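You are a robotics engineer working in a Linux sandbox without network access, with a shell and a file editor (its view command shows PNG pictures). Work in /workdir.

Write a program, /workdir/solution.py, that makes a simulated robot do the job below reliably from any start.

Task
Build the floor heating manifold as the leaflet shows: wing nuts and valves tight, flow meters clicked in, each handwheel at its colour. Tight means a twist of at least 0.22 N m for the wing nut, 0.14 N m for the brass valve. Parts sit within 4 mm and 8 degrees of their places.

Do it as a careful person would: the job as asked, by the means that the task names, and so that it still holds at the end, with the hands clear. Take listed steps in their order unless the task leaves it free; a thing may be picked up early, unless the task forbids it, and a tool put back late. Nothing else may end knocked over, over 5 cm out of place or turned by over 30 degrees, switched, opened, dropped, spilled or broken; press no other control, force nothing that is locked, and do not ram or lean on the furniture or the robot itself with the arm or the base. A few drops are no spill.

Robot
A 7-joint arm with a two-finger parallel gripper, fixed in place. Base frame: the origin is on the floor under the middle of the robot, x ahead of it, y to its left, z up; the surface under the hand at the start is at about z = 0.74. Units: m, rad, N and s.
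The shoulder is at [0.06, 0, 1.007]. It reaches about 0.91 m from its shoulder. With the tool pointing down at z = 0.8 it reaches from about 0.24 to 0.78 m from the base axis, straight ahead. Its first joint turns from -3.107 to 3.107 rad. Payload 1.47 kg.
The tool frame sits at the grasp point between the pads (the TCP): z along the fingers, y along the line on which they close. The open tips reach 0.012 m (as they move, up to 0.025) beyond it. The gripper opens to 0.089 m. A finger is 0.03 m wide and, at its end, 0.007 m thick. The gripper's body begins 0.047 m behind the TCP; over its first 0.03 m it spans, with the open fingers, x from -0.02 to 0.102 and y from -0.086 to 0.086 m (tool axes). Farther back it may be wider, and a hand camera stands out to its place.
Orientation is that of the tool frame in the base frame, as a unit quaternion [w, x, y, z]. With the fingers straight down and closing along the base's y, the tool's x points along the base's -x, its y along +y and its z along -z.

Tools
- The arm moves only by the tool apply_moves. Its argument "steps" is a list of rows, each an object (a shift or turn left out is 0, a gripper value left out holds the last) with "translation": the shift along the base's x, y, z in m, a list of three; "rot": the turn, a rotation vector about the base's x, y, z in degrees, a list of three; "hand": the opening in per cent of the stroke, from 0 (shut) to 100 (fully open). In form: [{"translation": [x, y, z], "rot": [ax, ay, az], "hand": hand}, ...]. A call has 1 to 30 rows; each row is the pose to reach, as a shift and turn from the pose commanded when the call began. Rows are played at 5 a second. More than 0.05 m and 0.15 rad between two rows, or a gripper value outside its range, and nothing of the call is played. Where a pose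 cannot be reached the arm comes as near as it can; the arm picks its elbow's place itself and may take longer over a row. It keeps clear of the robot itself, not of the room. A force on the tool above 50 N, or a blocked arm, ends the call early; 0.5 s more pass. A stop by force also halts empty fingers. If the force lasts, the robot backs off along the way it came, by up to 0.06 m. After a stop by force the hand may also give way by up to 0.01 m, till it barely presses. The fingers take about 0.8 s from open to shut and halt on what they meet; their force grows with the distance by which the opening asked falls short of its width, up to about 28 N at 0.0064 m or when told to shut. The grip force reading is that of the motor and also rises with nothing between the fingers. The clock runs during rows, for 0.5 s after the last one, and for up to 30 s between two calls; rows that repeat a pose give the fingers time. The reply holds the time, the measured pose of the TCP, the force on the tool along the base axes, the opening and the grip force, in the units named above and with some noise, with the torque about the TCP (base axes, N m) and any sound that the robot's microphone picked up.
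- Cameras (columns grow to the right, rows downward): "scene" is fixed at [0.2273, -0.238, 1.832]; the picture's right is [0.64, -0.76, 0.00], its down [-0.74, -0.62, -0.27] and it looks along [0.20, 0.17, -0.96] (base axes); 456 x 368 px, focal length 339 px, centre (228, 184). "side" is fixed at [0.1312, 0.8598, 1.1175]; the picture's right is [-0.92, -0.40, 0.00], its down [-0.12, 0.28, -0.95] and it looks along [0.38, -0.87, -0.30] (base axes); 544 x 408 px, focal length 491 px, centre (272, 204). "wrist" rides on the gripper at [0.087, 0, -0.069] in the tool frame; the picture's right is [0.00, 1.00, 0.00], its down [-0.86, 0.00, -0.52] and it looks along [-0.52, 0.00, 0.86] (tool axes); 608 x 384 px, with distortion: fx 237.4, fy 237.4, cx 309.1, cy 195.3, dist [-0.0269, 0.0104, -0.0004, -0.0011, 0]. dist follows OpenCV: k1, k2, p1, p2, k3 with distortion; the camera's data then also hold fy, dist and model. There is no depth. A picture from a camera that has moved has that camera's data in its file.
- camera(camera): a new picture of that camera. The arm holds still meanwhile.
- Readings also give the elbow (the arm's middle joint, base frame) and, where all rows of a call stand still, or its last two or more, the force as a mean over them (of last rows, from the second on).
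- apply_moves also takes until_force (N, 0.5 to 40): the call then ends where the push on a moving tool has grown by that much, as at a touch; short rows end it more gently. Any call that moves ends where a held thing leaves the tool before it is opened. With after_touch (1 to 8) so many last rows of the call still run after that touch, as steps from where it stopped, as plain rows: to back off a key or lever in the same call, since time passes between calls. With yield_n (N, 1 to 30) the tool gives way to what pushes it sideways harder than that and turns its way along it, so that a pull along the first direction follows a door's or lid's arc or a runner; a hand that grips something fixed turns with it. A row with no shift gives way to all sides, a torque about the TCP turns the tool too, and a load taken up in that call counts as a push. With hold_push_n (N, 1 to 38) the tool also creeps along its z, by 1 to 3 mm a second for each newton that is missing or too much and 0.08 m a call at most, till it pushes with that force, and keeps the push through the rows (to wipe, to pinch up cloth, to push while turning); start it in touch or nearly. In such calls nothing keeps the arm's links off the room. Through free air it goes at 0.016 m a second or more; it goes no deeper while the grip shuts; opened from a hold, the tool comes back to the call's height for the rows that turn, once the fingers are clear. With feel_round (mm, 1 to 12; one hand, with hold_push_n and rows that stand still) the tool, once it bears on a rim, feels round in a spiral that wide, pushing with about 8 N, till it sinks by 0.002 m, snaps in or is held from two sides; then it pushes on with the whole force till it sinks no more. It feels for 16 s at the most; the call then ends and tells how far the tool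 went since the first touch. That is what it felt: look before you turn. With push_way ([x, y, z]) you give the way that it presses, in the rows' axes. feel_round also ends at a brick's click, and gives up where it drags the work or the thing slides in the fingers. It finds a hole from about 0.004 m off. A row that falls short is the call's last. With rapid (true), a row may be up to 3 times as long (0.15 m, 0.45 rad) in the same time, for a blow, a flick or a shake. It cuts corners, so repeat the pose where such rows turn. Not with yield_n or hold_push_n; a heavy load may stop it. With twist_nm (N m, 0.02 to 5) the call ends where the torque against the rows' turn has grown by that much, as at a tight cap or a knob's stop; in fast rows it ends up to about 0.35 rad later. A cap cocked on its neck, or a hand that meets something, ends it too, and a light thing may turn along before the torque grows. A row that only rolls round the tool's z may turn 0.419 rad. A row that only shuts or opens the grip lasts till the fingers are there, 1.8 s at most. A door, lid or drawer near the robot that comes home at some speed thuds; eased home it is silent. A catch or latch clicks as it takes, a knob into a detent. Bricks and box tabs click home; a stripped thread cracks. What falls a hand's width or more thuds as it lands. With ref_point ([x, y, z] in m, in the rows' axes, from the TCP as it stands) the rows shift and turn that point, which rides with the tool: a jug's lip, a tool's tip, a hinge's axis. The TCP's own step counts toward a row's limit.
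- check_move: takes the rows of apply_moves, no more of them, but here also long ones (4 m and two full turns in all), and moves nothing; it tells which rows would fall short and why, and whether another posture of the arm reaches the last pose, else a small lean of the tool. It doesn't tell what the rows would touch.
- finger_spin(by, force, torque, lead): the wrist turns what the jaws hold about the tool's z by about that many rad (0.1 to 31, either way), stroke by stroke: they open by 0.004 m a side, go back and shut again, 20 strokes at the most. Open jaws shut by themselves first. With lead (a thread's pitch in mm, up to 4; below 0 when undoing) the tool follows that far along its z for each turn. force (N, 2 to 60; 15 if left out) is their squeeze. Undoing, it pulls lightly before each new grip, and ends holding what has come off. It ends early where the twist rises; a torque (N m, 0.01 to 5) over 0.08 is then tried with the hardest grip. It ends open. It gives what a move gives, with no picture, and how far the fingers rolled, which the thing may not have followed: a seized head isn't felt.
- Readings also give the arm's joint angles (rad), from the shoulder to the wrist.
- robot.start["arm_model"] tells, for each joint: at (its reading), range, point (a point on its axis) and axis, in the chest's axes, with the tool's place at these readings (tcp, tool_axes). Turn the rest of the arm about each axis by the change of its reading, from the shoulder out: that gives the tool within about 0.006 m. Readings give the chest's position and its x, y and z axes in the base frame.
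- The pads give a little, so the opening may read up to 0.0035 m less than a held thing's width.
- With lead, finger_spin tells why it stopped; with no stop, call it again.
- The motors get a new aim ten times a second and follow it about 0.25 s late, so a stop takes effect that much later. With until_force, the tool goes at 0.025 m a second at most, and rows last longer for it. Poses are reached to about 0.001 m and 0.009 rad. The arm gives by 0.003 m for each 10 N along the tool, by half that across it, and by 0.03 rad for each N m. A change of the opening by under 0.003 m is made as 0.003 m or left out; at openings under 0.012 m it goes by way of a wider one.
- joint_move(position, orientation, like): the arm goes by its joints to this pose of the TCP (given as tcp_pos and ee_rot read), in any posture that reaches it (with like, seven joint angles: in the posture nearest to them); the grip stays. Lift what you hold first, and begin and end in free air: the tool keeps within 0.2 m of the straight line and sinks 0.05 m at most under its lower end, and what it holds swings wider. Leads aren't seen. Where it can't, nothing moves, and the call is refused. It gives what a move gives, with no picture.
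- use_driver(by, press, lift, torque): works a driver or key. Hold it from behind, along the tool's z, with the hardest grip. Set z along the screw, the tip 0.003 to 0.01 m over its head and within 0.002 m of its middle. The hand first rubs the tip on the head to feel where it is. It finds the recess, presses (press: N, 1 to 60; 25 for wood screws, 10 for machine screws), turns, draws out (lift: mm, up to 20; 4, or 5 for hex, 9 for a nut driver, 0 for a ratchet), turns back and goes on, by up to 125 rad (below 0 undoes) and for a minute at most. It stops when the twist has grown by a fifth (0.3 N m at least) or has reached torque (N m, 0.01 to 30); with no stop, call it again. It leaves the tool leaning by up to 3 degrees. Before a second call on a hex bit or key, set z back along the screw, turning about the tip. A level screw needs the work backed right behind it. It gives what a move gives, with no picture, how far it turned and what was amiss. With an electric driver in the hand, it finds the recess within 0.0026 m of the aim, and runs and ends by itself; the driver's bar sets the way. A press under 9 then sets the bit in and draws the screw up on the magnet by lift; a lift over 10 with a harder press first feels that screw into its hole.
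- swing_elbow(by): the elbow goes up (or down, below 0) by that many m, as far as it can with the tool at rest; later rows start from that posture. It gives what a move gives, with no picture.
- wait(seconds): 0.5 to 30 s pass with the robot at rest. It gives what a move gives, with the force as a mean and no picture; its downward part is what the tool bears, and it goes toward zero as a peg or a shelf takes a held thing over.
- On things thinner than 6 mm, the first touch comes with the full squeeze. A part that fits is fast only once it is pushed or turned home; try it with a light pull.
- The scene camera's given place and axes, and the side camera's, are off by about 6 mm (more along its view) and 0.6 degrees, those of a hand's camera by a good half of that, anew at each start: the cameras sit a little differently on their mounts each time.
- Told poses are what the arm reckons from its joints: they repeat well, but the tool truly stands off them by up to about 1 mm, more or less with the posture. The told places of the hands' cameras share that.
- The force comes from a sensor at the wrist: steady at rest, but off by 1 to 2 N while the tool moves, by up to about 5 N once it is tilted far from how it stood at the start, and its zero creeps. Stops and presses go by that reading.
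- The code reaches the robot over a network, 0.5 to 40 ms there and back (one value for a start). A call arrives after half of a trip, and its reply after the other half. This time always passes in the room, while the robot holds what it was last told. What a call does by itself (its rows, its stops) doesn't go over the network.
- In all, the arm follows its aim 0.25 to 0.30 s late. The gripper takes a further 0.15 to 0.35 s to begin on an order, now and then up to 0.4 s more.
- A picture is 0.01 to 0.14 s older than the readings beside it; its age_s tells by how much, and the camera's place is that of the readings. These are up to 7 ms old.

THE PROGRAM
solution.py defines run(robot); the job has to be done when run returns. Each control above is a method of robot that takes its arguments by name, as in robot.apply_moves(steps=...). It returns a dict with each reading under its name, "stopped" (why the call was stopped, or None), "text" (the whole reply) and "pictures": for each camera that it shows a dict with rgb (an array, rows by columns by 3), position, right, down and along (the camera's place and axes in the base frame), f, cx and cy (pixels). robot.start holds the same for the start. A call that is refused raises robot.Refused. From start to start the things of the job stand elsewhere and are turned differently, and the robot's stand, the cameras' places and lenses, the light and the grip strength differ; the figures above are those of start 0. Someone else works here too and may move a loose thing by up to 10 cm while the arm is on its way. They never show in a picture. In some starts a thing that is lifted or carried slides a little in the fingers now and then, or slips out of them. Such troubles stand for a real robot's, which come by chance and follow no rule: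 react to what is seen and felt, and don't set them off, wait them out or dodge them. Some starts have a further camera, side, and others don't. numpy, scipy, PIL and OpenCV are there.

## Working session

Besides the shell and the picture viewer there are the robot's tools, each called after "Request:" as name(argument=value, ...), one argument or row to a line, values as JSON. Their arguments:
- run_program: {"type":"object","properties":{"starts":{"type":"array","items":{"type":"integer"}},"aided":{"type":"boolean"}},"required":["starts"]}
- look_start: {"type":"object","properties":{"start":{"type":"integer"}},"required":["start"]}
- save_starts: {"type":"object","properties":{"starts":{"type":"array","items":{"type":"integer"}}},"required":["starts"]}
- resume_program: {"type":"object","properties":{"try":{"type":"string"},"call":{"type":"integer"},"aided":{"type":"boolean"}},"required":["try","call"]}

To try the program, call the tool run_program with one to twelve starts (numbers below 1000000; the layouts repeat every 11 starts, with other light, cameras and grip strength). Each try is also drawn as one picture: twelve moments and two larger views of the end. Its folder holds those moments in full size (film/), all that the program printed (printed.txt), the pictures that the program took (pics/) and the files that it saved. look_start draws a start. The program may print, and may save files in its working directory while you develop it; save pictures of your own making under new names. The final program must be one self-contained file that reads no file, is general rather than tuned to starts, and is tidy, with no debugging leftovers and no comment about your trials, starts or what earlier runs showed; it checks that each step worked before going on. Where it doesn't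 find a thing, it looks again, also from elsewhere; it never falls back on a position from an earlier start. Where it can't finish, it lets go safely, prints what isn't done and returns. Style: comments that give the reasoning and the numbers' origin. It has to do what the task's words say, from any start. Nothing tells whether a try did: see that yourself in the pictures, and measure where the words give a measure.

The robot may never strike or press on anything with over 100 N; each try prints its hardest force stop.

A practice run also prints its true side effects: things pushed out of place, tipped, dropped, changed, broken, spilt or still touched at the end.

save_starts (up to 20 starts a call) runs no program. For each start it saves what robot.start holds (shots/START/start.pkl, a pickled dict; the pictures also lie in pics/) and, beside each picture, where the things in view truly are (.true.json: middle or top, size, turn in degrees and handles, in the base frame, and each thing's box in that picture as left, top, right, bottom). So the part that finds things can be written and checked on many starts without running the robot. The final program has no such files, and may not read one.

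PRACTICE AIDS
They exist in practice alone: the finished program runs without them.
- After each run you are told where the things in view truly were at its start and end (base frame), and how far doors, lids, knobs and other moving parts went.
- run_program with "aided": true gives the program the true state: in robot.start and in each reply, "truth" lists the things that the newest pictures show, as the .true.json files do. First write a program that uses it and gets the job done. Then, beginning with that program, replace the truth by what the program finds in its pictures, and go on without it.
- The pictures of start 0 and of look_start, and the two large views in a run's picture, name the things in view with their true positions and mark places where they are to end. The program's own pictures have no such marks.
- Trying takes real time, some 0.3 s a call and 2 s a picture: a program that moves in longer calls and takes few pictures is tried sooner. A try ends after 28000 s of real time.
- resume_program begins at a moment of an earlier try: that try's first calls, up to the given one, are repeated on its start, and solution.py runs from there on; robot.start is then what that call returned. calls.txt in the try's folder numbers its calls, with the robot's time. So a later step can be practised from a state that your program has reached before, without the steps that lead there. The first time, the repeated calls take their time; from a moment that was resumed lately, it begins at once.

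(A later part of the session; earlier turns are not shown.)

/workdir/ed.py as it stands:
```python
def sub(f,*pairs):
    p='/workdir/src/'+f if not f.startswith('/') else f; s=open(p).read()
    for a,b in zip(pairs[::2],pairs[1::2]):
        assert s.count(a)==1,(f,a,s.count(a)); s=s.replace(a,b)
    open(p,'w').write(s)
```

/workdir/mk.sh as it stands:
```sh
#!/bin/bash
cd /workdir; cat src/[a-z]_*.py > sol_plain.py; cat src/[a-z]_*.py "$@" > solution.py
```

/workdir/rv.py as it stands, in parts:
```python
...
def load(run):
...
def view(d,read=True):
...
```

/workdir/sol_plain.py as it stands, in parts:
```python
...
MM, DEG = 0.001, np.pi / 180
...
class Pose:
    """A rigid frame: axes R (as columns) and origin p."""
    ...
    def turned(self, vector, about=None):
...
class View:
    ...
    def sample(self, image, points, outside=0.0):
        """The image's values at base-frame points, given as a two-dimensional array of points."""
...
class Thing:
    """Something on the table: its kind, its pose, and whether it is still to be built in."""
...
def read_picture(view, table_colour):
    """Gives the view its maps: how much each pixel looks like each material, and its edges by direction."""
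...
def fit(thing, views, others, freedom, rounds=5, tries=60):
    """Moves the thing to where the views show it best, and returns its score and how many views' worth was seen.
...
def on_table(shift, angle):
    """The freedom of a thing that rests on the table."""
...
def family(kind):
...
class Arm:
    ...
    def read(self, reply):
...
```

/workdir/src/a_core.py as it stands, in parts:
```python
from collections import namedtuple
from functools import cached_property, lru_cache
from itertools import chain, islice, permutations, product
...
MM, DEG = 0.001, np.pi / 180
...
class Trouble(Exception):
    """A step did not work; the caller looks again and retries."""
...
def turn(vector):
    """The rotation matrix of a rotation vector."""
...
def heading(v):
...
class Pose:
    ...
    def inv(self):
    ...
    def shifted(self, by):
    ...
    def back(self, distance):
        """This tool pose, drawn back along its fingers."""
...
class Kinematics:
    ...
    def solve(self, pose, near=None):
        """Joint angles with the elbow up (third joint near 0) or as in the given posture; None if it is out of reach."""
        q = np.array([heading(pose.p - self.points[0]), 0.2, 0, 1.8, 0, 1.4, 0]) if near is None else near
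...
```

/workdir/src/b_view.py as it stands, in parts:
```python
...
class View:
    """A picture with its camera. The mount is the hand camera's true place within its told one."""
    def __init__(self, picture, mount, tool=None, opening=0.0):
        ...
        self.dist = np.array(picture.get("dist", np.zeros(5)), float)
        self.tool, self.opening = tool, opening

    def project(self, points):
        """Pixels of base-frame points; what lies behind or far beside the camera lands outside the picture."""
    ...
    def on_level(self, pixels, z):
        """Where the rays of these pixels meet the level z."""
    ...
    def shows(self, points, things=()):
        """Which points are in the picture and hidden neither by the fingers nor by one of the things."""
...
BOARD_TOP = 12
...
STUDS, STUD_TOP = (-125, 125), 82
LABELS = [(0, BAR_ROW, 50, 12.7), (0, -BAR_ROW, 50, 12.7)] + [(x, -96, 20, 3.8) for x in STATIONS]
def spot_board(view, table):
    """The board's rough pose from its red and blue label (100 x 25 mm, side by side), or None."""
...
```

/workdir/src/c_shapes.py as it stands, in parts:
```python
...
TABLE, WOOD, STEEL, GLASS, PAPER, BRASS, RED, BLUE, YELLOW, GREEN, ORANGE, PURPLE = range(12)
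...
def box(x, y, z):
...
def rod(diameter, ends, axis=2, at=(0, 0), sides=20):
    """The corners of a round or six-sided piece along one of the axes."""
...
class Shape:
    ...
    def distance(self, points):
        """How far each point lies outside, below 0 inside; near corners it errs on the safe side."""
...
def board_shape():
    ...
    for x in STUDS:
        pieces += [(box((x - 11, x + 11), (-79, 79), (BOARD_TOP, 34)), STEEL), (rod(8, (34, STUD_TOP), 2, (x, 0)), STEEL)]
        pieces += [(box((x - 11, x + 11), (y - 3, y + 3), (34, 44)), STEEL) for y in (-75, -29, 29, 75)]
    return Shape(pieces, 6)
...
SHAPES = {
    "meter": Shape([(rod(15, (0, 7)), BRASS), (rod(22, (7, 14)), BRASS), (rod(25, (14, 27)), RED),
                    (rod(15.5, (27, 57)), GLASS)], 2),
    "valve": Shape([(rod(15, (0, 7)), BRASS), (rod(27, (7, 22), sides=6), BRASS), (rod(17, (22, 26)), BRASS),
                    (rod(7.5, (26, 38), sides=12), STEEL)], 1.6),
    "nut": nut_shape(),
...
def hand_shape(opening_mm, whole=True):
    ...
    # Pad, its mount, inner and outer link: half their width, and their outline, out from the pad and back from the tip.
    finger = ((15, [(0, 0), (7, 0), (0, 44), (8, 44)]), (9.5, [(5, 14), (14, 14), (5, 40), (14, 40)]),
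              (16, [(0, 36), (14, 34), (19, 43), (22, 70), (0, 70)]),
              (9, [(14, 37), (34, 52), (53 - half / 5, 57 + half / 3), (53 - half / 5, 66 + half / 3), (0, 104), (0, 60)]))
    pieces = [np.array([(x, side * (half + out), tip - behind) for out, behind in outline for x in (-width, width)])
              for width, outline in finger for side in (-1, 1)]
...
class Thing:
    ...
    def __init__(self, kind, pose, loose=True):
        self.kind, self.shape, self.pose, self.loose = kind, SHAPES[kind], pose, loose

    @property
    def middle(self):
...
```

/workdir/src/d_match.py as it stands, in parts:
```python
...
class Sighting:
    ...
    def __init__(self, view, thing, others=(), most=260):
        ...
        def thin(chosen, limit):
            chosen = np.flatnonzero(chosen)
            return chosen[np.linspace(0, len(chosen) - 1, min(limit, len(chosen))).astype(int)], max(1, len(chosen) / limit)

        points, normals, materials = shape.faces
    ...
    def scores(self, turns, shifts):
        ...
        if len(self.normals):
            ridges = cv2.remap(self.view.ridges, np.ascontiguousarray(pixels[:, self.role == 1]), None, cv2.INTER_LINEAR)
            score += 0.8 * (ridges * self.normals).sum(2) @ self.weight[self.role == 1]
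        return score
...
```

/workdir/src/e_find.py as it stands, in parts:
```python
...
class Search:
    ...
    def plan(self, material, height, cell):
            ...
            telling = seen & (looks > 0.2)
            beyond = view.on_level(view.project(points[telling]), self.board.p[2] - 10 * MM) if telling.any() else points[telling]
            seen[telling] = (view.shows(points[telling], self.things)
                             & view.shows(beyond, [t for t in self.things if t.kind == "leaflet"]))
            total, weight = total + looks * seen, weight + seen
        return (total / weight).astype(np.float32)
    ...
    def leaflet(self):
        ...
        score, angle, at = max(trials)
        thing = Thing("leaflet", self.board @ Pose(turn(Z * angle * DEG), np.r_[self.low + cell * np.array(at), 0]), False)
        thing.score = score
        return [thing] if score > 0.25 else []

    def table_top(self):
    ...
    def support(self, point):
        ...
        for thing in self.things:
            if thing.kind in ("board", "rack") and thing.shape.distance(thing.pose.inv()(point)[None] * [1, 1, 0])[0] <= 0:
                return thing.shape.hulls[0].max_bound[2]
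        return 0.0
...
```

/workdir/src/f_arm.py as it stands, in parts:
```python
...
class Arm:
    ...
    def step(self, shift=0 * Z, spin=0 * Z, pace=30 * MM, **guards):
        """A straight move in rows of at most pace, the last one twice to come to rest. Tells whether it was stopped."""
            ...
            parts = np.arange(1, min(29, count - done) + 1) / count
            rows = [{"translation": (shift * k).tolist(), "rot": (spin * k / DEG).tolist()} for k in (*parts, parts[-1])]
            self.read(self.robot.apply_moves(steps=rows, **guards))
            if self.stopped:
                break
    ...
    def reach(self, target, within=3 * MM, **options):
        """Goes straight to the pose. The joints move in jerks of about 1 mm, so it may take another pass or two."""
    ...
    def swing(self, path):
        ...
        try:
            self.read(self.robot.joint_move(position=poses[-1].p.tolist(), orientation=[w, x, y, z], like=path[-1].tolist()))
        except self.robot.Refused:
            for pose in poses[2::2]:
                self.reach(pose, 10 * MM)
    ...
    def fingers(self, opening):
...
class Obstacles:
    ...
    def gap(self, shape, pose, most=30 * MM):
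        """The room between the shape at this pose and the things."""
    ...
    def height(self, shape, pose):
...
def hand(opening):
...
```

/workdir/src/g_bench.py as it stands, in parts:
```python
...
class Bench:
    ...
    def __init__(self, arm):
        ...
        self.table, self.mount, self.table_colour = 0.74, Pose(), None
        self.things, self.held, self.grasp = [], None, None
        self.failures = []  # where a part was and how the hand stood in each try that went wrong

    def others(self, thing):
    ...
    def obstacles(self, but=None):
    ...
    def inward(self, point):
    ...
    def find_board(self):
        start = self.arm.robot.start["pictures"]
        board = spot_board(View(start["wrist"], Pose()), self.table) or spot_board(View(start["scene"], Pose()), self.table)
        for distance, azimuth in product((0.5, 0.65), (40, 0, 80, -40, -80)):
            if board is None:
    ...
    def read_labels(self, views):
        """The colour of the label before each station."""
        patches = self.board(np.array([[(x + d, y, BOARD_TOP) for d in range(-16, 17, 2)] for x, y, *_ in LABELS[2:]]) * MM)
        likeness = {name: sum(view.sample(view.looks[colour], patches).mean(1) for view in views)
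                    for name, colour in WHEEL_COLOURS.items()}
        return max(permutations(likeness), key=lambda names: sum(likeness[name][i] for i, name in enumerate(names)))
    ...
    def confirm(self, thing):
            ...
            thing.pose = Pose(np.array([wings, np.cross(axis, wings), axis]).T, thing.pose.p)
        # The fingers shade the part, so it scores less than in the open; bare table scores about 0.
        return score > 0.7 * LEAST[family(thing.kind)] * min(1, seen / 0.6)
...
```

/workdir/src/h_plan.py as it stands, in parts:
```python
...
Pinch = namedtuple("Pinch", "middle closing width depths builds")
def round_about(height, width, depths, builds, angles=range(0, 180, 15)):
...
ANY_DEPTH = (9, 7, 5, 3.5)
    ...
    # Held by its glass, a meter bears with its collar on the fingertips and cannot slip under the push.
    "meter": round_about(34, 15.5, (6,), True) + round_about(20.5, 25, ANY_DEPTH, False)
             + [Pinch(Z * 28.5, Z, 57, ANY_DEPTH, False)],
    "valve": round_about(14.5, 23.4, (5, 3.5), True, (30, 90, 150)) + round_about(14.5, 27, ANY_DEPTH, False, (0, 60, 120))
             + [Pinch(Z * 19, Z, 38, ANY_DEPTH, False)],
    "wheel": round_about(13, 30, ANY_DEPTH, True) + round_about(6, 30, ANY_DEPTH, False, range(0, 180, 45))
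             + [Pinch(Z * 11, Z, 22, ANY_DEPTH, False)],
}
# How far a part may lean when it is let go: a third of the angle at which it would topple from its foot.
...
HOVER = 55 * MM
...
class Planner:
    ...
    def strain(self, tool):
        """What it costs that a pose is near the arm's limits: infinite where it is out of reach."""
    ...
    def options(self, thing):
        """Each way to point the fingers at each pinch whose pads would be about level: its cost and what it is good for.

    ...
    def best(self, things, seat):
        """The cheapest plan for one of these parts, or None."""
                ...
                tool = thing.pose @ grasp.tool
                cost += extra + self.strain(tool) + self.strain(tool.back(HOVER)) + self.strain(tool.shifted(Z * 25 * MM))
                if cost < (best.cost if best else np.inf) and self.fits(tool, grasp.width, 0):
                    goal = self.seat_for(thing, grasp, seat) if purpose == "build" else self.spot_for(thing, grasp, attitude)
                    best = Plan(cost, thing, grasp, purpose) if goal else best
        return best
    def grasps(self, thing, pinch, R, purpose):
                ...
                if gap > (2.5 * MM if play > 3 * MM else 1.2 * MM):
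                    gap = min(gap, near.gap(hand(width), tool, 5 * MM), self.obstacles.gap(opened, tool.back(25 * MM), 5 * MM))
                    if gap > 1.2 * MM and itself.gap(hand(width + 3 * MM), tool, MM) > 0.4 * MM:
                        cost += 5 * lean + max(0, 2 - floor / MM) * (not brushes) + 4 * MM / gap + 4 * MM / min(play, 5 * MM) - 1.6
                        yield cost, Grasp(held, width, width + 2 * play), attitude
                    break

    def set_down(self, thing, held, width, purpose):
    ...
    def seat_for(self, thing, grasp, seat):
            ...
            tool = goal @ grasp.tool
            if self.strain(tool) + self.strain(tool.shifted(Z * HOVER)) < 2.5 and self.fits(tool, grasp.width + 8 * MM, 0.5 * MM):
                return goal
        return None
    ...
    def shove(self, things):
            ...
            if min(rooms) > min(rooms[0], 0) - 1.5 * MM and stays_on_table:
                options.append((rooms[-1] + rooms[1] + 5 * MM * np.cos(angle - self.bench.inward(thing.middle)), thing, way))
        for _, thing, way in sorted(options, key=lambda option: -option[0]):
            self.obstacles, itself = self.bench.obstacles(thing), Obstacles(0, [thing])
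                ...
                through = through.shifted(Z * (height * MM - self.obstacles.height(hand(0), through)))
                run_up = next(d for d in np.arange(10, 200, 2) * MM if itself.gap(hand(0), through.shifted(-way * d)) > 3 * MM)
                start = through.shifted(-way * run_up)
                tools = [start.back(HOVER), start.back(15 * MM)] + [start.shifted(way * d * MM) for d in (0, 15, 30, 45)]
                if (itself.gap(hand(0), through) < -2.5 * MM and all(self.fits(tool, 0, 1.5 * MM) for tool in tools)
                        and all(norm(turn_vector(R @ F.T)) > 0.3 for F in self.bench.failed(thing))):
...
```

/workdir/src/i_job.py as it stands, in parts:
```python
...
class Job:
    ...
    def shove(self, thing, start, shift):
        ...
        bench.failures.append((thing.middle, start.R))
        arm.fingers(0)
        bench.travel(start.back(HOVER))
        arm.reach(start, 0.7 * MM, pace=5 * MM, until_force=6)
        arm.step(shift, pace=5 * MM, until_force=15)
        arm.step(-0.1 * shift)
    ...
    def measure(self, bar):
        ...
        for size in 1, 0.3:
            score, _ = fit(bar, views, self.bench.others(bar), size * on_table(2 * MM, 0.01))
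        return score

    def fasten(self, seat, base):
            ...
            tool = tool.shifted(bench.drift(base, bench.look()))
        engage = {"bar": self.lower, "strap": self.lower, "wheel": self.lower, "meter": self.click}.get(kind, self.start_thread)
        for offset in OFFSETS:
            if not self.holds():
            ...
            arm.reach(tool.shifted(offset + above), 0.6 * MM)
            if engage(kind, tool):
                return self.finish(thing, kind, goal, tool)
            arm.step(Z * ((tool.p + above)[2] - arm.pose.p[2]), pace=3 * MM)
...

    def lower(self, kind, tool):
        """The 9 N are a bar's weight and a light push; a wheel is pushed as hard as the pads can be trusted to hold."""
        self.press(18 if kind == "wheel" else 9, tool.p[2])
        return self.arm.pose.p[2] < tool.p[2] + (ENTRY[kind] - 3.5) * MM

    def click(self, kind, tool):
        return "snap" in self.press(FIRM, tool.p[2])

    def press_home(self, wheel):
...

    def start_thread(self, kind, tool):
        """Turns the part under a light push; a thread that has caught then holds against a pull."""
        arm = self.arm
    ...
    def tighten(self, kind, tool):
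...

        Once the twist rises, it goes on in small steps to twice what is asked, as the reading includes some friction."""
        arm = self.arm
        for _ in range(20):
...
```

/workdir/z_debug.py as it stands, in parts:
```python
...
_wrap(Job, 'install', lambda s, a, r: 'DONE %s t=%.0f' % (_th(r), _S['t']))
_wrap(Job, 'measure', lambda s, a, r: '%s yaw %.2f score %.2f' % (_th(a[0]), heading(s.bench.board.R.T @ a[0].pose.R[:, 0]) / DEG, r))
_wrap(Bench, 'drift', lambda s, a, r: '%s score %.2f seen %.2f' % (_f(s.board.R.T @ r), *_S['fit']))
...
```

View /workdir/v/a.png

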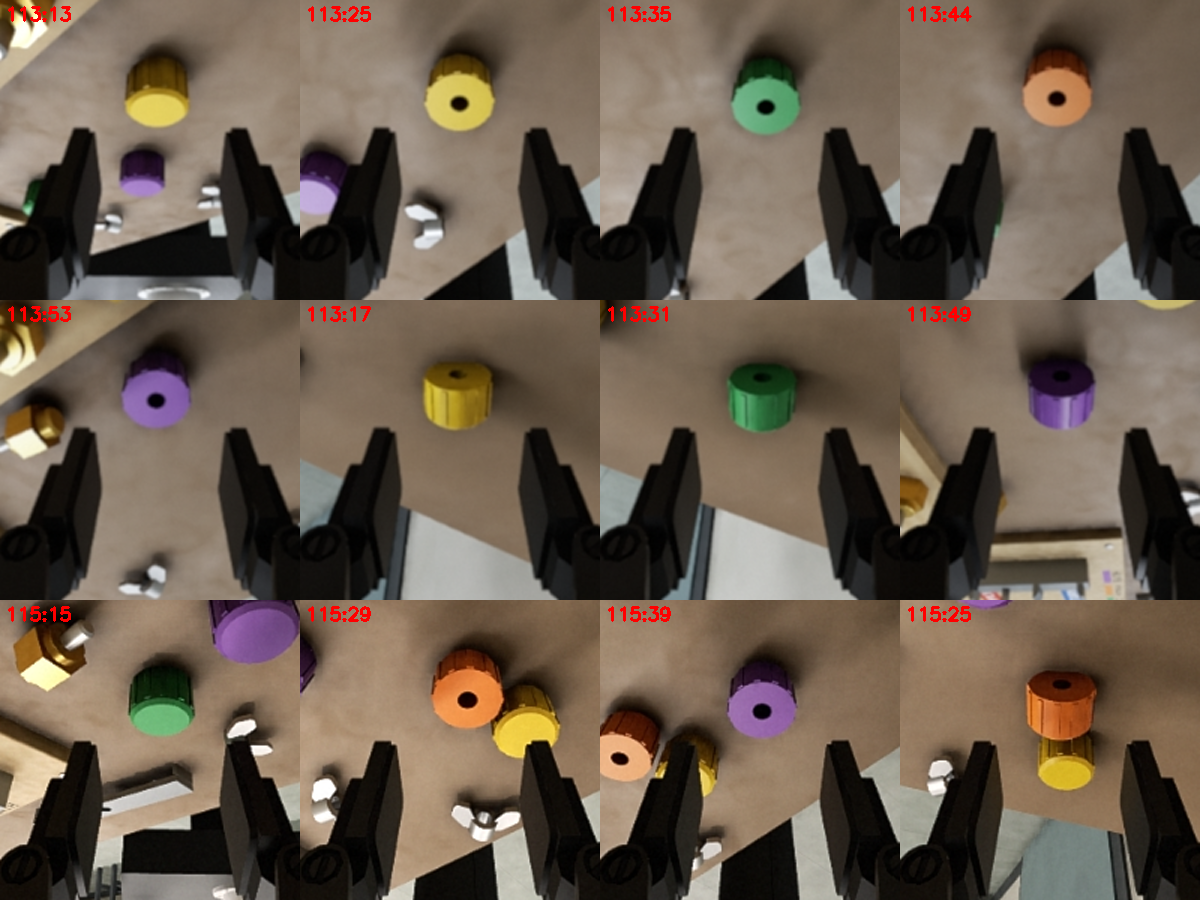

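```bash
cd /workdir && grep -n -B12 -A3 "TROUBLE" runs/024_start115/log.txt | cut -c1-190
```

```text
28-take_stock board [449.3 434.9 740.3] -44.84 mount [-2.0 -0.9 -3.4] colours ('yellow', 'green', 'orange', 'purple') (29.5s)
29-best yellow wheel [320.8 -127.3 11.0] tilt 180 cost 21.6 w 30.0 open 44.0 lay (2.1s)
30-  #27 t60 fingers<pick<advance  [143.5 85.8 255.6] q7 -0.00 F [0.1 0.3 0.0] Tz 0.00 o 44.4  
31-  #28 t62 swing<travel<pick  [321.2 -96.5 109.5] q7 -0.43 F [0.8 0.2 0.0] Tz -0.03 o 44.4  
32-  #29 t63 reach<travel<pick  [319.7 -97.2 82.8] q7 -0.42 F [0.3 0.0 0.0] Tz -0.03 o 44.4  
33-  #30 pic 14 look<_look<confirm
34-confirm yellow wheel [320.6 -125.5 11.0] tilt 180 True score 0.78 seen 1.00 (0.1s)
35-best yellow wheel [320.6 -125.5 11.0] tilt 180 cost 21.6 w 30.0 open 44.0 lay (2.2s)
36-  #31 t66 reach<pick<advance  [319.6 -104.2 58.3] q7 -0.43 F [0.5 -0.3 0.2] Tz -0.04 o 44.4  
37-  #32 t68 reach<pick<advance {'until_force': 6} [320.9 -113.2 31.0] q7 -0.42 F [0.6 -0.1 -0.1] Tz -0.04 o 44.4  
38-  #33 t69 reach<pick<advance {'until_force': 6} [320.7 -114.1 30.9] q7 -0.42 F [0.2 -0.1 -0.1] Tz -0.02 o 44.4  
39-  #34 t71 fingers<pick<advance  [320.1 -114.3 30.5] q7 -0.42 F [0.4 0.0 -0.3] Tz -0.03 o 0.0  
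40:TROUBLE it is not in the fingers as it should be
41-  #35 t72 let_go<_build<run  [319.9 -103.9 58.8] q7 -0.43 F [0.1 0.0 0.1] Tz -0.01 o 0.0  
42-best green wheel [259.4 -85.3 11.0] tilt 180 cost 21.5 w 30.0 open 44.0 lay (2.0s)
43-  #36 t76 fingers<pick<advance  [320.0 -104.0 58.6] q7 -0.43 F [0.3 0.2 -0.1] Tz -0.02 o 43.6  
--
60-  #49 t93 pick<advance<_build  [260.1 -73.1 56.4] q7 -0.38 F [0.4 -0.2 -0.1] Tz -0.04 o 30.0  
61-  #50 pic 17 look<_look<load_has_slid
62-     truth in tool [-1.7 0.2 0.6] tilt 0 believed 180
63-load_has_slid False 0.73 0.97 0.98 (0.1s)
64-resting_place [400.0 -185.0 15.2] tilt 90 (0.4s)
65-  #51 t95 reach<travel<put_down  [260.2 -72.7 169.5] q7 -0.41 F [0.2 -0.2 -0.4] Tz -0.03 o 30.0  
66-  #52 t99 swing<travel<put_down  [402.7 -193.5 169.5] q7 -2.43 F [0.3 0.7 -0.1] Tz 0.04 o 30.0  
67-  #53 t101 reach<travel<put_down  [402.1 -193.3 55.5] q7 -2.64 F [-0.1 0.0 0.4] Tz 0.03 o 30.0  
68-  #54 pic 18 look<_look<load_has_slid
69-     truth in tool [-1.7 -0.3 0.9] tilt 89 believed 91
70-load_has_slid False 0.83 0.98 0.99 (0.1s)
71-  #55 t103 put_down<advance<_build {'until_force': 3} [402.8 -192.9 49.2] q7 -2.65 F [0.1 -0.3 1.0] Tz 0.06 o 30.0 STOP 
72:TROUBLE the spot is not free
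73-  #56 t106 let_go<_build<run {'until_force': 10} [402.2 -193.3 74.4] q7 -2.60 F [0.1 0.0 -0.2] Tz 0.06 o 30.0  
74-  #57 pic 19 look<_look<load_has_slid
75-     truth in tool [-1.6 -0.5 0.9] tilt 89 believed 91
```

```bash
cd /workdir && cat rv.py | head -30; cat > /tmp/x2.py <<'EOF'
from rv import *
import glob
def ratio(v,t):
    grid=np.array([[(x,y,0) for x in range(-9,10)] for y in range(-9,10)])*MM+t.middle+Z*11*MM
    b=cv2.blur(v.sample(v.rgb,grid).max(2),(3,3))
    return b[5:14,5:14].min()/np.median(b)
up=[];dn=[]
for r in sorted(glob.glob('runs/02[024]_start*')):
    r=r.split('/')[1]
    try: D=load(r)
    except Exception as e: continue
    for n,d in (D.items() if isinstance(D,dict) else enumerate(D)):
        if d is None or d['who']!='confirm': continue
        tool=Pose(*d['tool']); w=[Thing(k,Pose(R,p)) for k,R,p,l,h in d['things'] if 'wheel' in k and l and norm(p-tool(Z*0.06))<0.04 and abs(R[2,2])>0.9]
        if len(w)!=1: continue
        v,T,h=view(d,False); t=w[0]
        if not hasattr(v,'looks'): read_picture(v,d['colour'])
        for s in 1,0.4: fit(t,[v],[],s*on_table(3*MM,0))
        x=ratio(v,t); (dn if x<0.6 else up).append((round(float(x),2),r[:3]+r[9:],n))
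print(len(up),sorted(up)[:6]); print(sorted(dn))
EOF
OMP_NUM_THREADS=1 python3 /tmp/x2.py
```

```text
from sol_plain import *
import pickle,glob,sys
from dbg import stack,draw,crop
def load(run):
    run=sorted(glob.glob(f'runs/{run}'))[-1]; V=pickle.load(open(run+'/views.pkl','rb')); P=sorted(glob.glob(run+'/pics/*_wrist.png'),key=lambda p:int(p.split('/')[-1].split('_')[0]))
    P=P[-len(V):]
    for d,p in zip(V,P): d['file']=p
    return {d['pic']:d for d in V}
def view(d,read=True):
    v=View.__new__(View); v.rgb=cv2.imread(d['file'])[...,::-1].astype('f4'); v.camera=Pose(*d['camera']); v.tool=Pose(*d['tool']); v.opening=d['opening']; v.f=d['f']; v.centre=d['centre']; v.dist=d['dist']
    T=[];h=None
    for k,R,p,l,held in d['things']:
        t=Thing(k,Pose(R,p),l); T.append(t)
        if held: h=t; t.pose=v.tool@Pose(*d['grasp'][:2]).inv()
    if read and d['colour'] is not None: read_picture(v,d['colour'])
    return v,T,h
if __name__=='__main__':
    D=load(sys.argv[1]); ims=[]; zoom=sys.argv[2]=='z'
    for n in sys.argv[3:]:
        v,T,h=view(D[int(n)],False)
        im=draw(v,[t for t in T if t.kind not in('leaflet',)],3 if zoom else 1 if len(sys.argv)>7 else 2)
        if zoom: im=im[450:1050,612:1212]
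        im=np.ascontiguousarray(im); cv2.putText(im,n+' '+D[int(n)]['who'],(5,20),0,0.7,(0,0,255),2); ims.append(im)
    c=3 if zoom or len(ims)>4 else 2
    stack([ims[i:i+c] for i in range(0,len(ims),c)])
83 [(0.88, '020111', 99), (0.88, '020117', 107), (0.88, '020117', 111), (0.88, '020118', 109), (0.88, '022130', 116), (0.89, '022119', 112)]
[(0.02, '024113', 35), (0.02, '024113', 53), (0.02, '024115', 39), (0.07, '024113', 25), (0.07, '024115', 29), (0.08, '024113', 44)]
```

```bash
cd /workdir && cat > /tmp/e1.py <<'EOF'
from ed import sub
sub('g_bench.py','''        # The fingers shade the part,''','''        if family(thing.kind) == "wheel" and abs(thing.pose.R[2, 2]) > 0.9:
            # A wheel that has fallen may stand on its head. Its bore then shows, a tenth as bright as the face round it.
            face = thing.middle + np.array([[(x, y, 11) for x in range(-9, 10)] for y in range(-9, 10)]) * MM
            light = cv2.blur(view.sample(view.rgb, face).max(2), (3, 3))
            if (light[5:14, 5:14].min() < 0.4 * np.median(light)) == thing.upright:
                thing.pose = thing.pose.turned(X * np.pi, thing.middle)
        # The fingers shade the part,''')
EOF
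python3 /tmp/e1.py; ./mk.sh; OMP_NUM_THREADS=1 timeout 550 python3 t12.py | cut -c1-420
```

```text
multiprocessing.pool.RemoteTraceback: 
"""
Traceback (most recent call last):
  File "/workdir/t12.py", line 27, in one
    def one(s): print(s,simulate(bench_for(s)),flush=True)
                        ~~~~~~~~^^^^^^^^^^^^^^
  File "/workdir/t12.py", line 21, in simulate
    pl.obstacles=b.obstacles(p.thing); b.held,b.grasp=p.thing,p.grasp; goal=pl.seat_for(p.thing,p.grasp,seat) if p.purpose=='build' else pl.resting_place(['lay'] if p.purpose=='lay' else ['stand','lay']); b.held=None
                                                                                                                                         ~~~~~~~~~~~~~~~~^^^^^^^^^^^^^^^^^^^^^^^^^^^^^^^^^^^^^^^^^^^^^^^^^^
  File "/workdir/sol_plain.py", line 1308, in resting_place
    R = bench.arm.pose.R @ bench.grasp.tool.R.T
        ^^^^^^^^^^^^^^
AttributeError: 'FakeArm' object has no attribute 'pose'
"""

The above exception was the direct cause of the following exception:

Traceback (most recent call last):
  File "/workdir/t12.py", line 30, in <module>
    with Pool(2) as p: p.map(one,[int(a) for a in sys.argv[1:]] or range(11),1)
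                       ~~~~~^^^^^^^^^^^^^^^^^^^^^^^^^^^^^^^^^^^^^^^^^^^^^^^^^^^
AttributeError: 'FakeArm' object has no attribute 'pose'
```

```bash
cd /workdir && sed -i 's/b.held,b.grasp=p.thing,p.grasp; goal=/b.held,b.grasp=p.thing,p.grasp; b.arm.pose=p.thing.pose@p.grasp.tool; goal=/' t12.py; OMP_NUM_THREADS=1 timeout 550 python3 t12.py | cut -c1-420
```

```text
0 7s red b: 0.1; blue : 0.1; strap: 0.0; strap: 0.4; nut: 13.0@-29,0 0.1; nut: 24.2 13.1@-29,0 0.1; meter: 0.0; meter: 11.9@-29,0 0.0; meter: 12.8@-29,0 0.0; meter: 20.0 11.8@-29,0 0.0; valve: 0.6; valve: 0.6; valve: 20.1 12.2@-29,0 0.0; valve: 23.5 12.2@-29,0 0.0; yello: 0.0; green: 0.0; orang: 0.0; purpl: 0.0
1 22s red b: 2.6; blue : 0.1; strap: 0.2; strap: 0.2; nut: 13.0@52,-13 0.1; nut: 13.2@52,-13 0.1; meter: 0.0; meter: 11.8@52,-13 0.0; meter: 20.0 11.8@52,-13 0.0; meter: 22.1 11.8@52,-13 0.0; valve: 0.5; valve: 0.5; valve: 12.9@52,-13 0.0; valve: shove(-60,h13) 20.5 12.2@52,-13 0.0; yello: 0.0; green: 11.1@52,-13 0.0; orang: 0.0; purpl: 0.0
2 16s red b: 1.7; blue : 0.1; strap: 0.1; strap: 0.2; nut: 13.2@47,-15 0.1; nut: 13.5@47,-15 0.1; meter: 10.8@47,-15 0.0; meter: 11.8@47,-15 0.0; meter: 17.3@47,-15 0.0; meter: 22.1 11.8@47,-15 0.0; valve: 0.5; valve: 13.2@47,-15 0.0; valve: 22.0 12.2@47,-15 0.0; valve: shove(45,h17) 14.7@47,-15 0.0; yello: 0.0; green: 0.1; orang: 0.0; purpl: 0.0
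3 19s red b: 0.1; blue : 0.1; strap: 0.1; strap: 0.2; nut: 13.0@45,-13 0.1; nut: 13.1@45,-13 0.1; meter: 0.0; meter: 22.1 11.8@47,-13 0.0; meter: shove(-120,h13) 22.4 11.8@47,-13 0.0; meter: shove(-105,h2) 23.5 11.8@47,-13 0.0; valve: 0.5; valve: 0.5; valve: 0.6; valve: 20.4 12.2@45,-13 0.0; yello: 0.0; green: 0.0; orang: 0.0; purpl: 0.0
4 33s red b: 0.1; blue : 0.1; strap: 0.1; strap: 0.2; nut: 13.0@50,-13 0.1; nut: 13.2@50,-13 0.1; meter: 0.0; meter: 0.0; meter: 11.9@50,-13 0.0; meter: 12.2@50,-13 0.0; valve: 21.0 12.1@45,-8 0.0; valve: 22.8 12.2@45,-8 0.0; valve: 25.0 12.2@45,-8 0.0; valve: shove(-105,h17) 12.2@45,-8 0.0; yello: 0.3; green: 11.0@35,-8 0.0; orang: 0.0; purpl: 0.0
5 18s red b: 0.6; blue : 0.1; strap: 0.2; strap: 2.0; nut: 12.9@55,-13 0.2; nut: 15.3@55,-13 0.2; meter: 2.4; meter: 10.9@-27,-10 0.0; meter: 21.6 12.2@57,-13 0.0; meter: shove(119,h17) 12.1@57,-13 0.0; valve: 0.5; valve: 12.3@55,-13 0.1; valve: 12.8@55,-13 0.1; valve: 20.7 12.2@55,-13 0.1; yello: 0.0; green: 0.0; orang: 0.0; purpl: 0.0
6 13s red b: 0.1; blue : 0.1; strap: 0.5; strap: 12.4@52,-13 0.2; nut: 12.9@45,-13 0.1; nut: 13.1@45,-13 0.1; meter: 0.0; meter: 11.9@45,-10 0.0; meter: 11.9@45,-10 0.0; meter: 21.3 11.8@45,-10 0.0; valve: 0.6; valve: 20.4 12.2@45,-13 0.0; valve: 27.4 12.1@45,-13 0.0; valve: 14.9@45,-13 0.0; yello: 0.0; green: 0.1; orang: 0.0; purpl: 0.0
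7 10s red b: 0.3; blue : 0.1; strap: 0.1; strap: 3.0; nut: 13.2@50,-5 0.1; nut: 13.5@50,-5 0.1; meter: 11.2@57,-13 0.0; meter: 12.0@57,-13 0.0; meter: 12.1@57,-13 0.0; meter: 20.1 11.8@57,-13 0.0; valve: 0.5; valve: 0.5; valve: 20.5 12.2@55,-10 0.0; valve: 21.7 12.2@55,-10 0.0; yello: 0.0; green: 0.2; orang: 0.0; purpl: 0.0
8 5s red b: 0.2; blue : 0.0; strap: 0.2; strap: 0.2; nut: 12.9@57,-13 0.1; nut: 19.2@57,-13 0.1; meter: 0.0; meter: 11.0@60,-13 0.0; meter: 11.8@60,-13 0.0; meter: 11.9@60,-13 0.0; valve: 0.5; valve: 12.8@57,-13 0.0; valve: 13.5@57,-13 0.0; valve: 14.7@57,-13 0.0; yello: 0.0; green: 0.0; orang: 1.0; purpl: 0.0
9 5s red b: 1.6; blue : 0.1; strap: 0.1; strap: 0.2; nut: 13.3@52,-13 0.1; nut: 13.1@52,-13 0.1; meter: 0.0; meter: 11.9@52,-13 0.0; meter: 14.2@52,-13 0.0; meter: 20.2 11.8@52,-13 0.0; valve: 0.5; valve: 12.2@52,-13 0.0; valve: 12.5@52,-13 0.0; valve: 13.4@52,-13 0.0; yello: 0.0; green: 0.2; orang: 0.0; purpl: 0.0
10 17s red b: 0.3; blue : 0.1; strap: 0.1; strap: 0.2; nut: 13.2@60,-13 0.1; nut: 13.4@60,-13 0.1; meter: 11.8@60,-13 0.0; meter: 15.7@42,-8 0.0; meter: 20.2 11.8@60,-13 0.0; meter: 20.4 11.8@60,-13 0.0; valve: 0.5; valve: 0.5; valve: 0.6; valve: 13.7@60,-13 0.0; yello: 0.0; green: 10.9@40,-8 0.0; orang: 0.0; purpl: 0.0
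```

```bash
cd /workdir && awk 'length>120{print FILENAME":"FNR": "length}' src/*.py; python3 - <<'EOF'
import ast,re,collections
src=open('sol_plain.py').read(); t=ast.parse(src)
names=collections.Counter(re.findall(r'\b[A-Za-z_]\w*\b',src))
for n in ast.walk(t):
    if isinstance(n,(ast.FunctionDef,ast.ClassDef)) and names[n.name]<2: print('unused',n.name)
    if isinstance(n,(ast.Import,ast.ImportFrom)):
        for a in n.names:
            if names[(a.asname or a.name)]<2: print('unused import',a.name)
    if isinstance(n,ast.FunctionDef):
        st={x.id for x in ast.walk(n) if isinstance(x,ast.Name) and isinstance(x.ctx,ast.Store)}|{a.arg for a in n.args.args}
        ld={x.id for x in ast.walk(n) if isinstance(x,ast.Name) and isinstance(x.ctx,ast.Load)}
        if st-ld-{'_','self'}: print(n.name,st-ld-{'_','self'})
for n in t.body:
    if isinstance(n,ast.Assign):
        for x in ast.walk(n.targets[0]):
            if isinstance(x,ast.Name) and names[x.id]<2: print('unused const',x.id)
EOF
```

```text
src/a_core.py:112: 121
src/c_shapes.py:97: 122
src/c_shapes.py:143: 123
src/d_match.py:54: 124
src/d_match.py:102: 121
src/e_find.py:52: 130
src/e_find.py:126: 123
src/e_find.py:147: 123
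src/f_arm.py:26: 121
src/f_arm.py:48: 125
src/g_bench.py:109: 124
src/g_bench.py:158: 124
src/g_bench.py:221: 121
src/h_plan.py:23: 123
src/h_plan.py:55: 121
src/h_plan.py:86: 122
src/h_plan.py:88: 125
src/h_plan.py:115: 127
src/h_plan.py:117: 131
src/h_plan.py:151: 130
src/h_plan.py:203: 125
src/h_plan.py:211: 127
src/h_plan.py:213: 121
src/i_job.py:199: 128
src/i_job.py:273: 121
unused run
unused __matmul__
unused __call__
click {'kind'}
start_thread {'kind', 'tool'}
```

```bash
cd /workdir && cp -r src src_bak_024 && cat > /tmp/e1.py <<'EOF'
from ed import sub
sub('a_core.py','''from collections import namedtuple
''','''"""Builds the floor heating manifold: two bars, two straps with wing nuts, four flow meters, four valves, four wheels.

The hand camera is calibrated on the board's labels, and each part is found by matching its shape to the pictures.
A part that lies or is hemmed in is first stood on a free spot; then it is taken from above and built in by touch.
Each step is checked by the grip's width, a picture, a force or a sound. If it failed, the bench is looked at anew.
"""
from collections import namedtuple
''',
'''"""Joint angles with the elbow up (third joint near 0) or as in the given posture; None if it is out of reach."""''',
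'''"""Joint angles with the elbow up (third joint near 0) or as in the given posture; None if out of reach."""''')
sub('b_view.py','''        self.tool, self.opening = tool, opening
''','''        self.tool, self.opening = tool, opening
        self.looks = self.ridges = None  # made by read_picture
''')
sub('c_shapes.py','''        pieces += [(box((x - 11, x + 11), (-79, 79), (BOARD_TOP, 34)), STEEL), (rod(8, (34, STUD_TOP), 2, (x, 0)), STEEL)]
''','''        pieces += [(box((x - 11, x + 11), (-79, 79), (BOARD_TOP, 34)), STEEL)]
        pieces += [(rod(8, (34, STUD_TOP), 2, (x, 0)), STEEL)]
''',
'''    finger = ((15, [(0, 0), (7, 0), (0, 44), (8, 44)]), (9.5, [(5, 14), (14, 14), (5, 40), (14, 40)]),
              (16, [(0, 36), (14, 34), (19, 43), (22, 70), (0, 70)]),
              (9, [(14, 37), (34, 52), (53 - half / 5, 57 + half / 3), (53 - half / 5, 66 + half / 3), (0, 104), (0, 60)]))
''','''    knuckle = [(53 - half / 5, behind + half / 3) for behind in (57, 66)]
    finger = ((15, [(0, 0), (7, 0), (0, 44), (8, 44)]), (9.5, [(5, 14), (14, 14), (5, 40), (14, 40)]),
              (16, [(0, 36), (14, 34), (19, 43), (22, 70), (0, 70)]),
              (9, [(14, 37), (34, 52), *knuckle, (0, 104), (0, 60)]))
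''',
'''        self.kind, self.shape, self.pose, self.loose = kind, SHAPES[kind], pose, loose
''','''        self.kind, self.shape, self.pose, self.loose = kind, SHAPES[kind], pose, loose
        self.score = 0.0  # how well it matched the pictures when it was found
''')
sub('d_match.py','''            return chosen[np.linspace(0, len(chosen) - 1, min(limit, len(chosen))).astype(int)], max(1, len(chosen) / limit)
''','''            kept = np.linspace(0, len(chosen) - 1, min(limit, len(chosen))).astype(int)
            return chosen[kept], max(1, len(chosen) / limit)
''',
'''            ridges = cv2.remap(self.view.ridges, np.ascontiguousarray(pixels[:, self.role == 1]), None, cv2.INTER_LINEAR)
''','''            on_edges = np.ascontiguousarray(pixels[:, self.role == 1])
            ridges = cv2.remap(self.view.ridges, on_edges, None, cv2.INTER_LINEAR)
''')
sub('e_find.py','''            beyond = view.on_level(view.project(points[telling]), self.board.p[2] - 10 * MM) if telling.any() else points[telling]
            seen[telling] = (view.shows(points[telling], self.things)
                             & view.shows(beyond, [t for t in self.things if t.kind == "leaflet"]))
''','''            if telling.any():
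                beyond = view.on_level(view.project(points[telling]), self.board.p[2] - 10 * MM)
                seen[telling] = (view.shows(points[telling], self.things)
                                 & view.shows(beyond, [t for t in self.things if t.kind == "leaflet"]))
''',
'''        thing = Thing("leaflet", self.board @ Pose(turn(Z * angle * DEG), np.r_[self.low + cell * np.array(at), 0]), False)
        thing.score = score
        return [thing] if score > 0.25 else []
''','''        place = Pose(turn(Z * angle * DEG), np.r_[self.low + cell * np.array(at), 0])
        return [Thing("leaflet", self.board @ place, False)] if score > 0.25 else []
''',
'''            if thing.kind in ("board", "rack") and thing.shape.distance(thing.pose.inv()(point)[None] * [1, 1, 0])[0] <= 0:
''','''            foot = thing.pose.inv()(point) * [1, 1, 0]
            if thing.kind in ("board", "rack") and thing.shape.distance(foot[None])[0] <= 0:
''')
sub('f_arm.py','''            rows = [{"translation": (shift * k).tolist(), "rot": (spin * k / DEG).tolist()} for k in (*parts, parts[-1])]
            self.read(self.robot.apply_moves(steps=rows, **guards))
''','''            rows = [{"translation": (shift * k).tolist(), "rot": (spin * k / DEG).tolist()} for k in parts]
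            self.read(self.robot.apply_moves(steps=rows + rows[-1:], **guards))
''',
'''            self.read(self.robot.joint_move(position=poses[-1].p.tolist(), orientation=[w, x, y, z], like=path[-1].tolist()))
''','''            self.read(self.robot.joint_move(position=poses[-1].p.tolist(), orientation=[w, x, y, z],
                                            like=path[-1].tolist()))
''')
sub('g_bench.py','''        self.things, self.held, self.grasp = [], None, None
''','''        self.board, self.colours = None, None  # its pose, and the colour that the label at each station calls for
        self.places, self.margins = None, None  # spots on the table, and how far each is from its edge
        self.things, self.held, self.grasp = [], None, None
''',
'''        start = self.arm.robot.start["pictures"]
        board = spot_board(View(start["wrist"], Pose()), self.table) or spot_board(View(start["scene"], Pose()), self.table)
''','''        wrist, scene = (View(self.arm.robot.start["pictures"][camera], Pose()) for camera in ("wrist", "scene"))
        board = spot_board(wrist, self.table) or spot_board(scene, self.table)
''',
'''        patches = self.board(np.array([[(x + d, y, BOARD_TOP) for d in range(-16, 17, 2)] for x, y, *_ in LABELS[2:]]) * MM)
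        likeness = {name: sum(view.sample(view.looks[colour], patches).mean(1) for view in views)
''','''        patches = np.array([[(x + d, y, BOARD_TOP) for d in range(-16, 17, 2)] for x, y, *_ in LABELS[2:]]) * MM
        likeness = {name: sum(view.sample(view.looks[colour], self.board(patches)).mean(1) for view in views)
''',
'''        if family(thing.kind) == "wheel" and abs(thing.pose.R[2, 2]) > 0.9:
            # A wheel that has fallen may stand on its head. Its bore then shows, a tenth as bright as the face round it.
''','''        if family(thing.kind) == "wheel" and abs(thing.pose.R[2, 2]) > 0.9:
            # A wheel that has fallen may stand on its head. Its bore then shows, a tenth as bright as its face.
''')
sub('h_plan.py','''    "meter": round_about(34, 15.5, (6,), True) + round_about(20.5, 25, ANY_DEPTH, False)
             + [Pinch(Z * 28.5, Z, 57, ANY_DEPTH, False)],
    "valve": round_about(14.5, 23.4, (5, 3.5), True, (30, 90, 150)) + round_about(14.5, 27, ANY_DEPTH, False, (0, 60, 120))
             + [Pinch(Z * 19, Z, 38, ANY_DEPTH, False)],
    "wheel": round_about(13, 30, ANY_DEPTH, True) + round_about(6, 30, ANY_DEPTH, False, range(0, 180, 45))
             + [Pinch(Z * 11, Z, 22, ANY_DEPTH, False)],
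''','''    "meter": [*round_about(34, 15.5, (6,), True), *round_about(20.5, 25, ANY_DEPTH, False),
              Pinch(Z * 28.5, Z, 57, ANY_DEPTH, False)],
    "valve": [*round_about(14.5, 23.4, (5, 3.5), True, (30, 90, 150)),
              *round_about(14.5, 27, ANY_DEPTH, False, (0, 60, 120)), Pinch(Z * 19, Z, 38, ANY_DEPTH, False)],
    # Only a pinch near its foot leaves the fingers room to tip over a wheel that stands on its head.
    "wheel": [*round_about(13, 30, ANY_DEPTH, True), *round_about(6, 30, ANY_DEPTH, False, (0, 45, 90, 135)),
              Pinch(Z * 11, Z, 22, ANY_DEPTH, False)],
''',
'''"""Each way to point the fingers at each pinch whose pads would be about level: its cost and what it is good for.''',
'''"""Each way to point the fingers at each pinch whose pads would be about level: its cost and its purpose.''',
'''                cost += extra + self.strain(tool) + self.strain(tool.back(HOVER)) + self.strain(tool.shifted(Z * 25 * MM))
                if cost < (best.cost if best else np.inf) and self.fits(tool, grasp.width, 0):
                    goal = self.seat_for(thing, grasp, seat) if purpose == "build" else self.spot_for(thing, grasp, attitude)
''','''                cost += extra + sum(map(self.strain, (tool, tool.back(HOVER), tool.shifted(Z * 25 * MM))))
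                if cost < (best.cost if best else np.inf) and self.fits(tool, grasp.width, 0):
                    goal = self.spot_for(thing, grasp, attitude) if attitude else self.seat_for(thing, grasp, seat)
''',
'''                    gap = min(gap, near.gap(hand(width), tool, 5 * MM), self.obstacles.gap(opened, tool.back(25 * MM), 5 * MM))
                    if gap > 1.2 * MM and itself.gap(hand(width + 3 * MM), tool, MM) > 0.4 * MM:
                        cost += 5 * lean + max(0, 2 - floor / MM) * (not brushes) + 4 * MM / gap + 4 * MM / min(play, 5 * MM) - 1.6
''','''                    gap = min(gap, near.gap(hand(width), tool, 5 * MM),
                              self.obstacles.gap(opened, tool.back(25 * MM), 5 * MM))
                    if gap > 1.2 * MM and itself.gap(hand(width + 3 * MM), tool, MM) > 0.4 * MM:
                        cost += 5 * lean + max(0, 2 - floor / MM) * (not brushes)
                        cost += 4 * MM / gap + 4 * MM / min(play, 5 * MM) - 1.6  # 0 with 5 mm of both
''',
'''            if self.strain(tool) + self.strain(tool.shifted(Z * HOVER)) < 2.5 and self.fits(tool, grasp.width + 8 * MM, 0.5 * MM):
''','''            strain = self.strain(tool) + self.strain(tool.shifted(Z * HOVER))
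            if strain < 2.5 and self.fits(tool, grasp.width + 8 * MM, 0.5 * MM):
''',
'''                options.append((rooms[-1] + rooms[1] + 5 * MM * np.cos(angle - self.bench.inward(thing.middle)), thing, way))
''','''                nearer = np.cos(angle - self.bench.inward(thing.middle))
                options.append((rooms[-1] + rooms[1] + 5 * MM * nearer, thing, way))
''',
'''                run_up = next(d for d in np.arange(10, 200, 2) * MM if itself.gap(hand(0), through.shifted(-way * d)) > 3 * MM)
                start = through.shifted(-way * run_up)
                tools = [start.back(HOVER), start.back(15 * MM)] + [start.shifted(way * d * MM) for d in (0, 15, 30, 45)]
''','''                run_ups = (through.shifted(-way * d * MM) for d in range(10, 200, 2))
                start = next(tool for tool in run_ups if itself.gap(hand(0), tool) > 3 * MM)
                tools = [start.back(HOVER), start.back(15 * MM)]
                tools += [start.shifted(way * d * MM) for d in (0, 15, 30, 45)]
''')
sub('i_job.py','''            score, _ = fit(bar, views, self.bench.others(bar), size * on_table(2 * MM, 0.01))
        return score
''','''            fit(bar, views, self.bench.others(bar), size * on_table(2 * MM, 0.01))
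''',
'''        engage = {"bar": self.lower, "strap": self.lower, "wheel": self.lower, "meter": self.click}.get(kind, self.start_thread)
''','',
'''            if engage(kind, tool):
''','''            if self.engage(kind, tool.p[2]):
''',
'''    def lower(self, kind, tool):
        """The 9 N are a bar's weight and a light push; a wheel is pushed as hard as the pads can be trusted to hold."""
        self.press(18 if kind == "wheel" else 9, tool.p[2])
        return self.arm.pose.p[2] < tool.p[2] + (ENTRY[kind] - 3.5) * MM

    def click(self, kind, tool):
        return "snap" in self.press(FIRM, tool.p[2])
''','''    def engage(self, kind, height):
        """Tries the held part on its seat, where the hand would stand at this height. Tells whether it went in."""
        if kind in PITCH:
            return self.start_thread()
        if kind == "meter":
            return "snap" in self.press(FIRM, height)
        # The 9 N are a bar's weight and a light push; a wheel is pushed as hard as the pads can be trusted to hold.
        self.press(18 if kind == "wheel" else 9, height)
        return self.arm.pose.p[2] < height + (ENTRY[kind] - 3.5) * MM
''',
'''    def start_thread(self, kind, tool):
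''','''    def start_thread(self):
''',
'''        Once the twist rises, it goes on in small steps to twice what is asked, as the reading includes some friction."""
''','''        Once the twist rises, it goes on in small steps to twice what is asked, as the reading includes friction."""
''',
'''            arm.fingers(0)
            if arm.step(-Z * PITCH''','''            arm.fingers(0)
            if arm.opening < self.bench.grasp.width - 5 * MM:
                raise Trouble("it has come off the thread")
            if arm.step(-Z * PITCH''')
sub('/workdir/z_debug.py',"heading(s.bench.board.R.T @ a[0].pose.R[:, 0]) / DEG, r))","heading(s.bench.board.R.T @ a[0].pose.R[:, 0]) / DEG, _S['fit'][0]))")
EOF
python3 /tmp/e1.py; ./mk.sh; awk 'length>120{print FILENAME":"FNR": "length}' src/*.py; OMP_NUM_THREADS=1 timeout 550 python3 t12.py 1 3 | cut -c1-420; cat ls.py; grep -h "fingers<tighten" runs/02[02]_start*/log.txt | awk '{print $(NF)}' | sort -n | awk '{printf "%d\n",$1}' | uniq -c | tr '\n' ';'
```

```text
3 19s red b: 0.1; blue : 0.1; strap: 0.1; strap: 0.2; nut: 13.0@45,-13 0.1; nut: 13.1@45,-13 0.1; meter: 0.0; meter: 22.1 11.8@47,-13 0.0; meter: shove(-120,h13) 22.4 11.8@47,-13 0.0; meter: shove(-105,h2) 23.5 11.8@47,-13 0.0; valve: 0.5; valve: 0.5; valve: 0.6; valve: 20.4 12.2@45,-13 0.0; yello: 0.0; green: 0.0; orang: 0.0; purpl: 0.0
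1 21s red b: 2.6; blue : 0.1; strap: 0.2; strap: 0.2; nut: 13.0@52,-13 0.1; nut: 13.2@52,-13 0.1; meter: 0.0; meter: 11.8@52,-13 0.0; meter: 20.0 11.8@52,-13 0.0; meter: 22.1 11.8@52,-13 0.0; valve: 0.5; valve: 0.5; valve: 12.9@52,-13 0.0; valve: shove(-60,h13) 20.5 12.2@52,-13 0.0; yello: 0.0; green: 11.1@52,-13 0.0; orang: 0.0; purpl: 0.0
import sys,glob,re
# ls.py RUNPREFIX [from to | regex] : summary, the calls in a range, or a grep (at most 45 lines)
out=[]
def clean(l): return re.sub(r'<install|<build|<run|look<_look<|<fasten|; [a-z]* wheel[^;]*|; rack[^;]*|until_|\'|stops so far: \d+(, the hardest at \d+ N)?( / )?|; looking again','',l).replace('  ',' ').strip()[:150]
for run in sorted(glob.glob(f'runs/{sys.argv[1]}*')):
    L=open(run+'/log.txt').read().split('\n'); n=0
    if len(sys.argv)>2 and sys.argv[2].isdigit():
        a,b=int(sys.argv[2]),int(sys.argv[3])
        for l in L:
            m=re.match(r'\s+#(\d+)',l); n=int(m.group(1)) if m else n
            if a<=n<=b and (len(sys.argv)>4 or 'STOP' in l or 'swing<travel' not in l and 'reach<travel' not in l): out.append(clean(l))
    elif len(sys.argv)>2:
        for l in L:
            m=re.match(r'\s+#(\d+)',l); n=int(m.group(1)) if m else n
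            if re.search(sys.argv[2],l): out.append(run[14:]+': '+('' if m else '%d '%n)+clean(l))
    else:
        o=[];tries=0;picks=0;last=None
        for l in L:
            m=re.match(r'\s+#(\d+)',l); n=int(m.group(1)) if m else n
            if re.search(r'(press<lower|press<click|start_thread<fasten).*until_force.: 2\}',l): tries+=1
            if l.startswith('confirm'): picks+=1
            if l.startswith('install DONE'): o.append('%s%d/%d'%(l.split()[2][0] if 'wheel' not in l and 'bar' not in l else 'w' if 'wheel' in l else 'b',picks,tries)); tries=picks=0; last=None
            if 'TROUBLE' in l or 'Error' in l:
                t=clean(l).replace('TROUBLE ','')[:60]; o.append('<#%d %s>'%(n,t) if t!=last else '<%d>'%n); last=t
        out.append(run[5:]+' '+' '.join(o)[:900])
print('\n'.join(out[:45])+('\n... %d more'%(len(out)-45) if len(out)>45 else ''))
    402 0;    279 14;    136 15;    115 22;     80 23;      2 24;     10 25;     22 35;    185 36;    143 51;    272 52;
```

```bash
cd /workdir && sed -i 's/(press<lower|press<click|start_thread<fasten)/(press<lower|press<click|press<engage|start_thread<fasten|start_thread<engage)/' ls.py && ./mk.sh z_debug.py; wc -l solution.py
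```

```text
1762 solution.py
```

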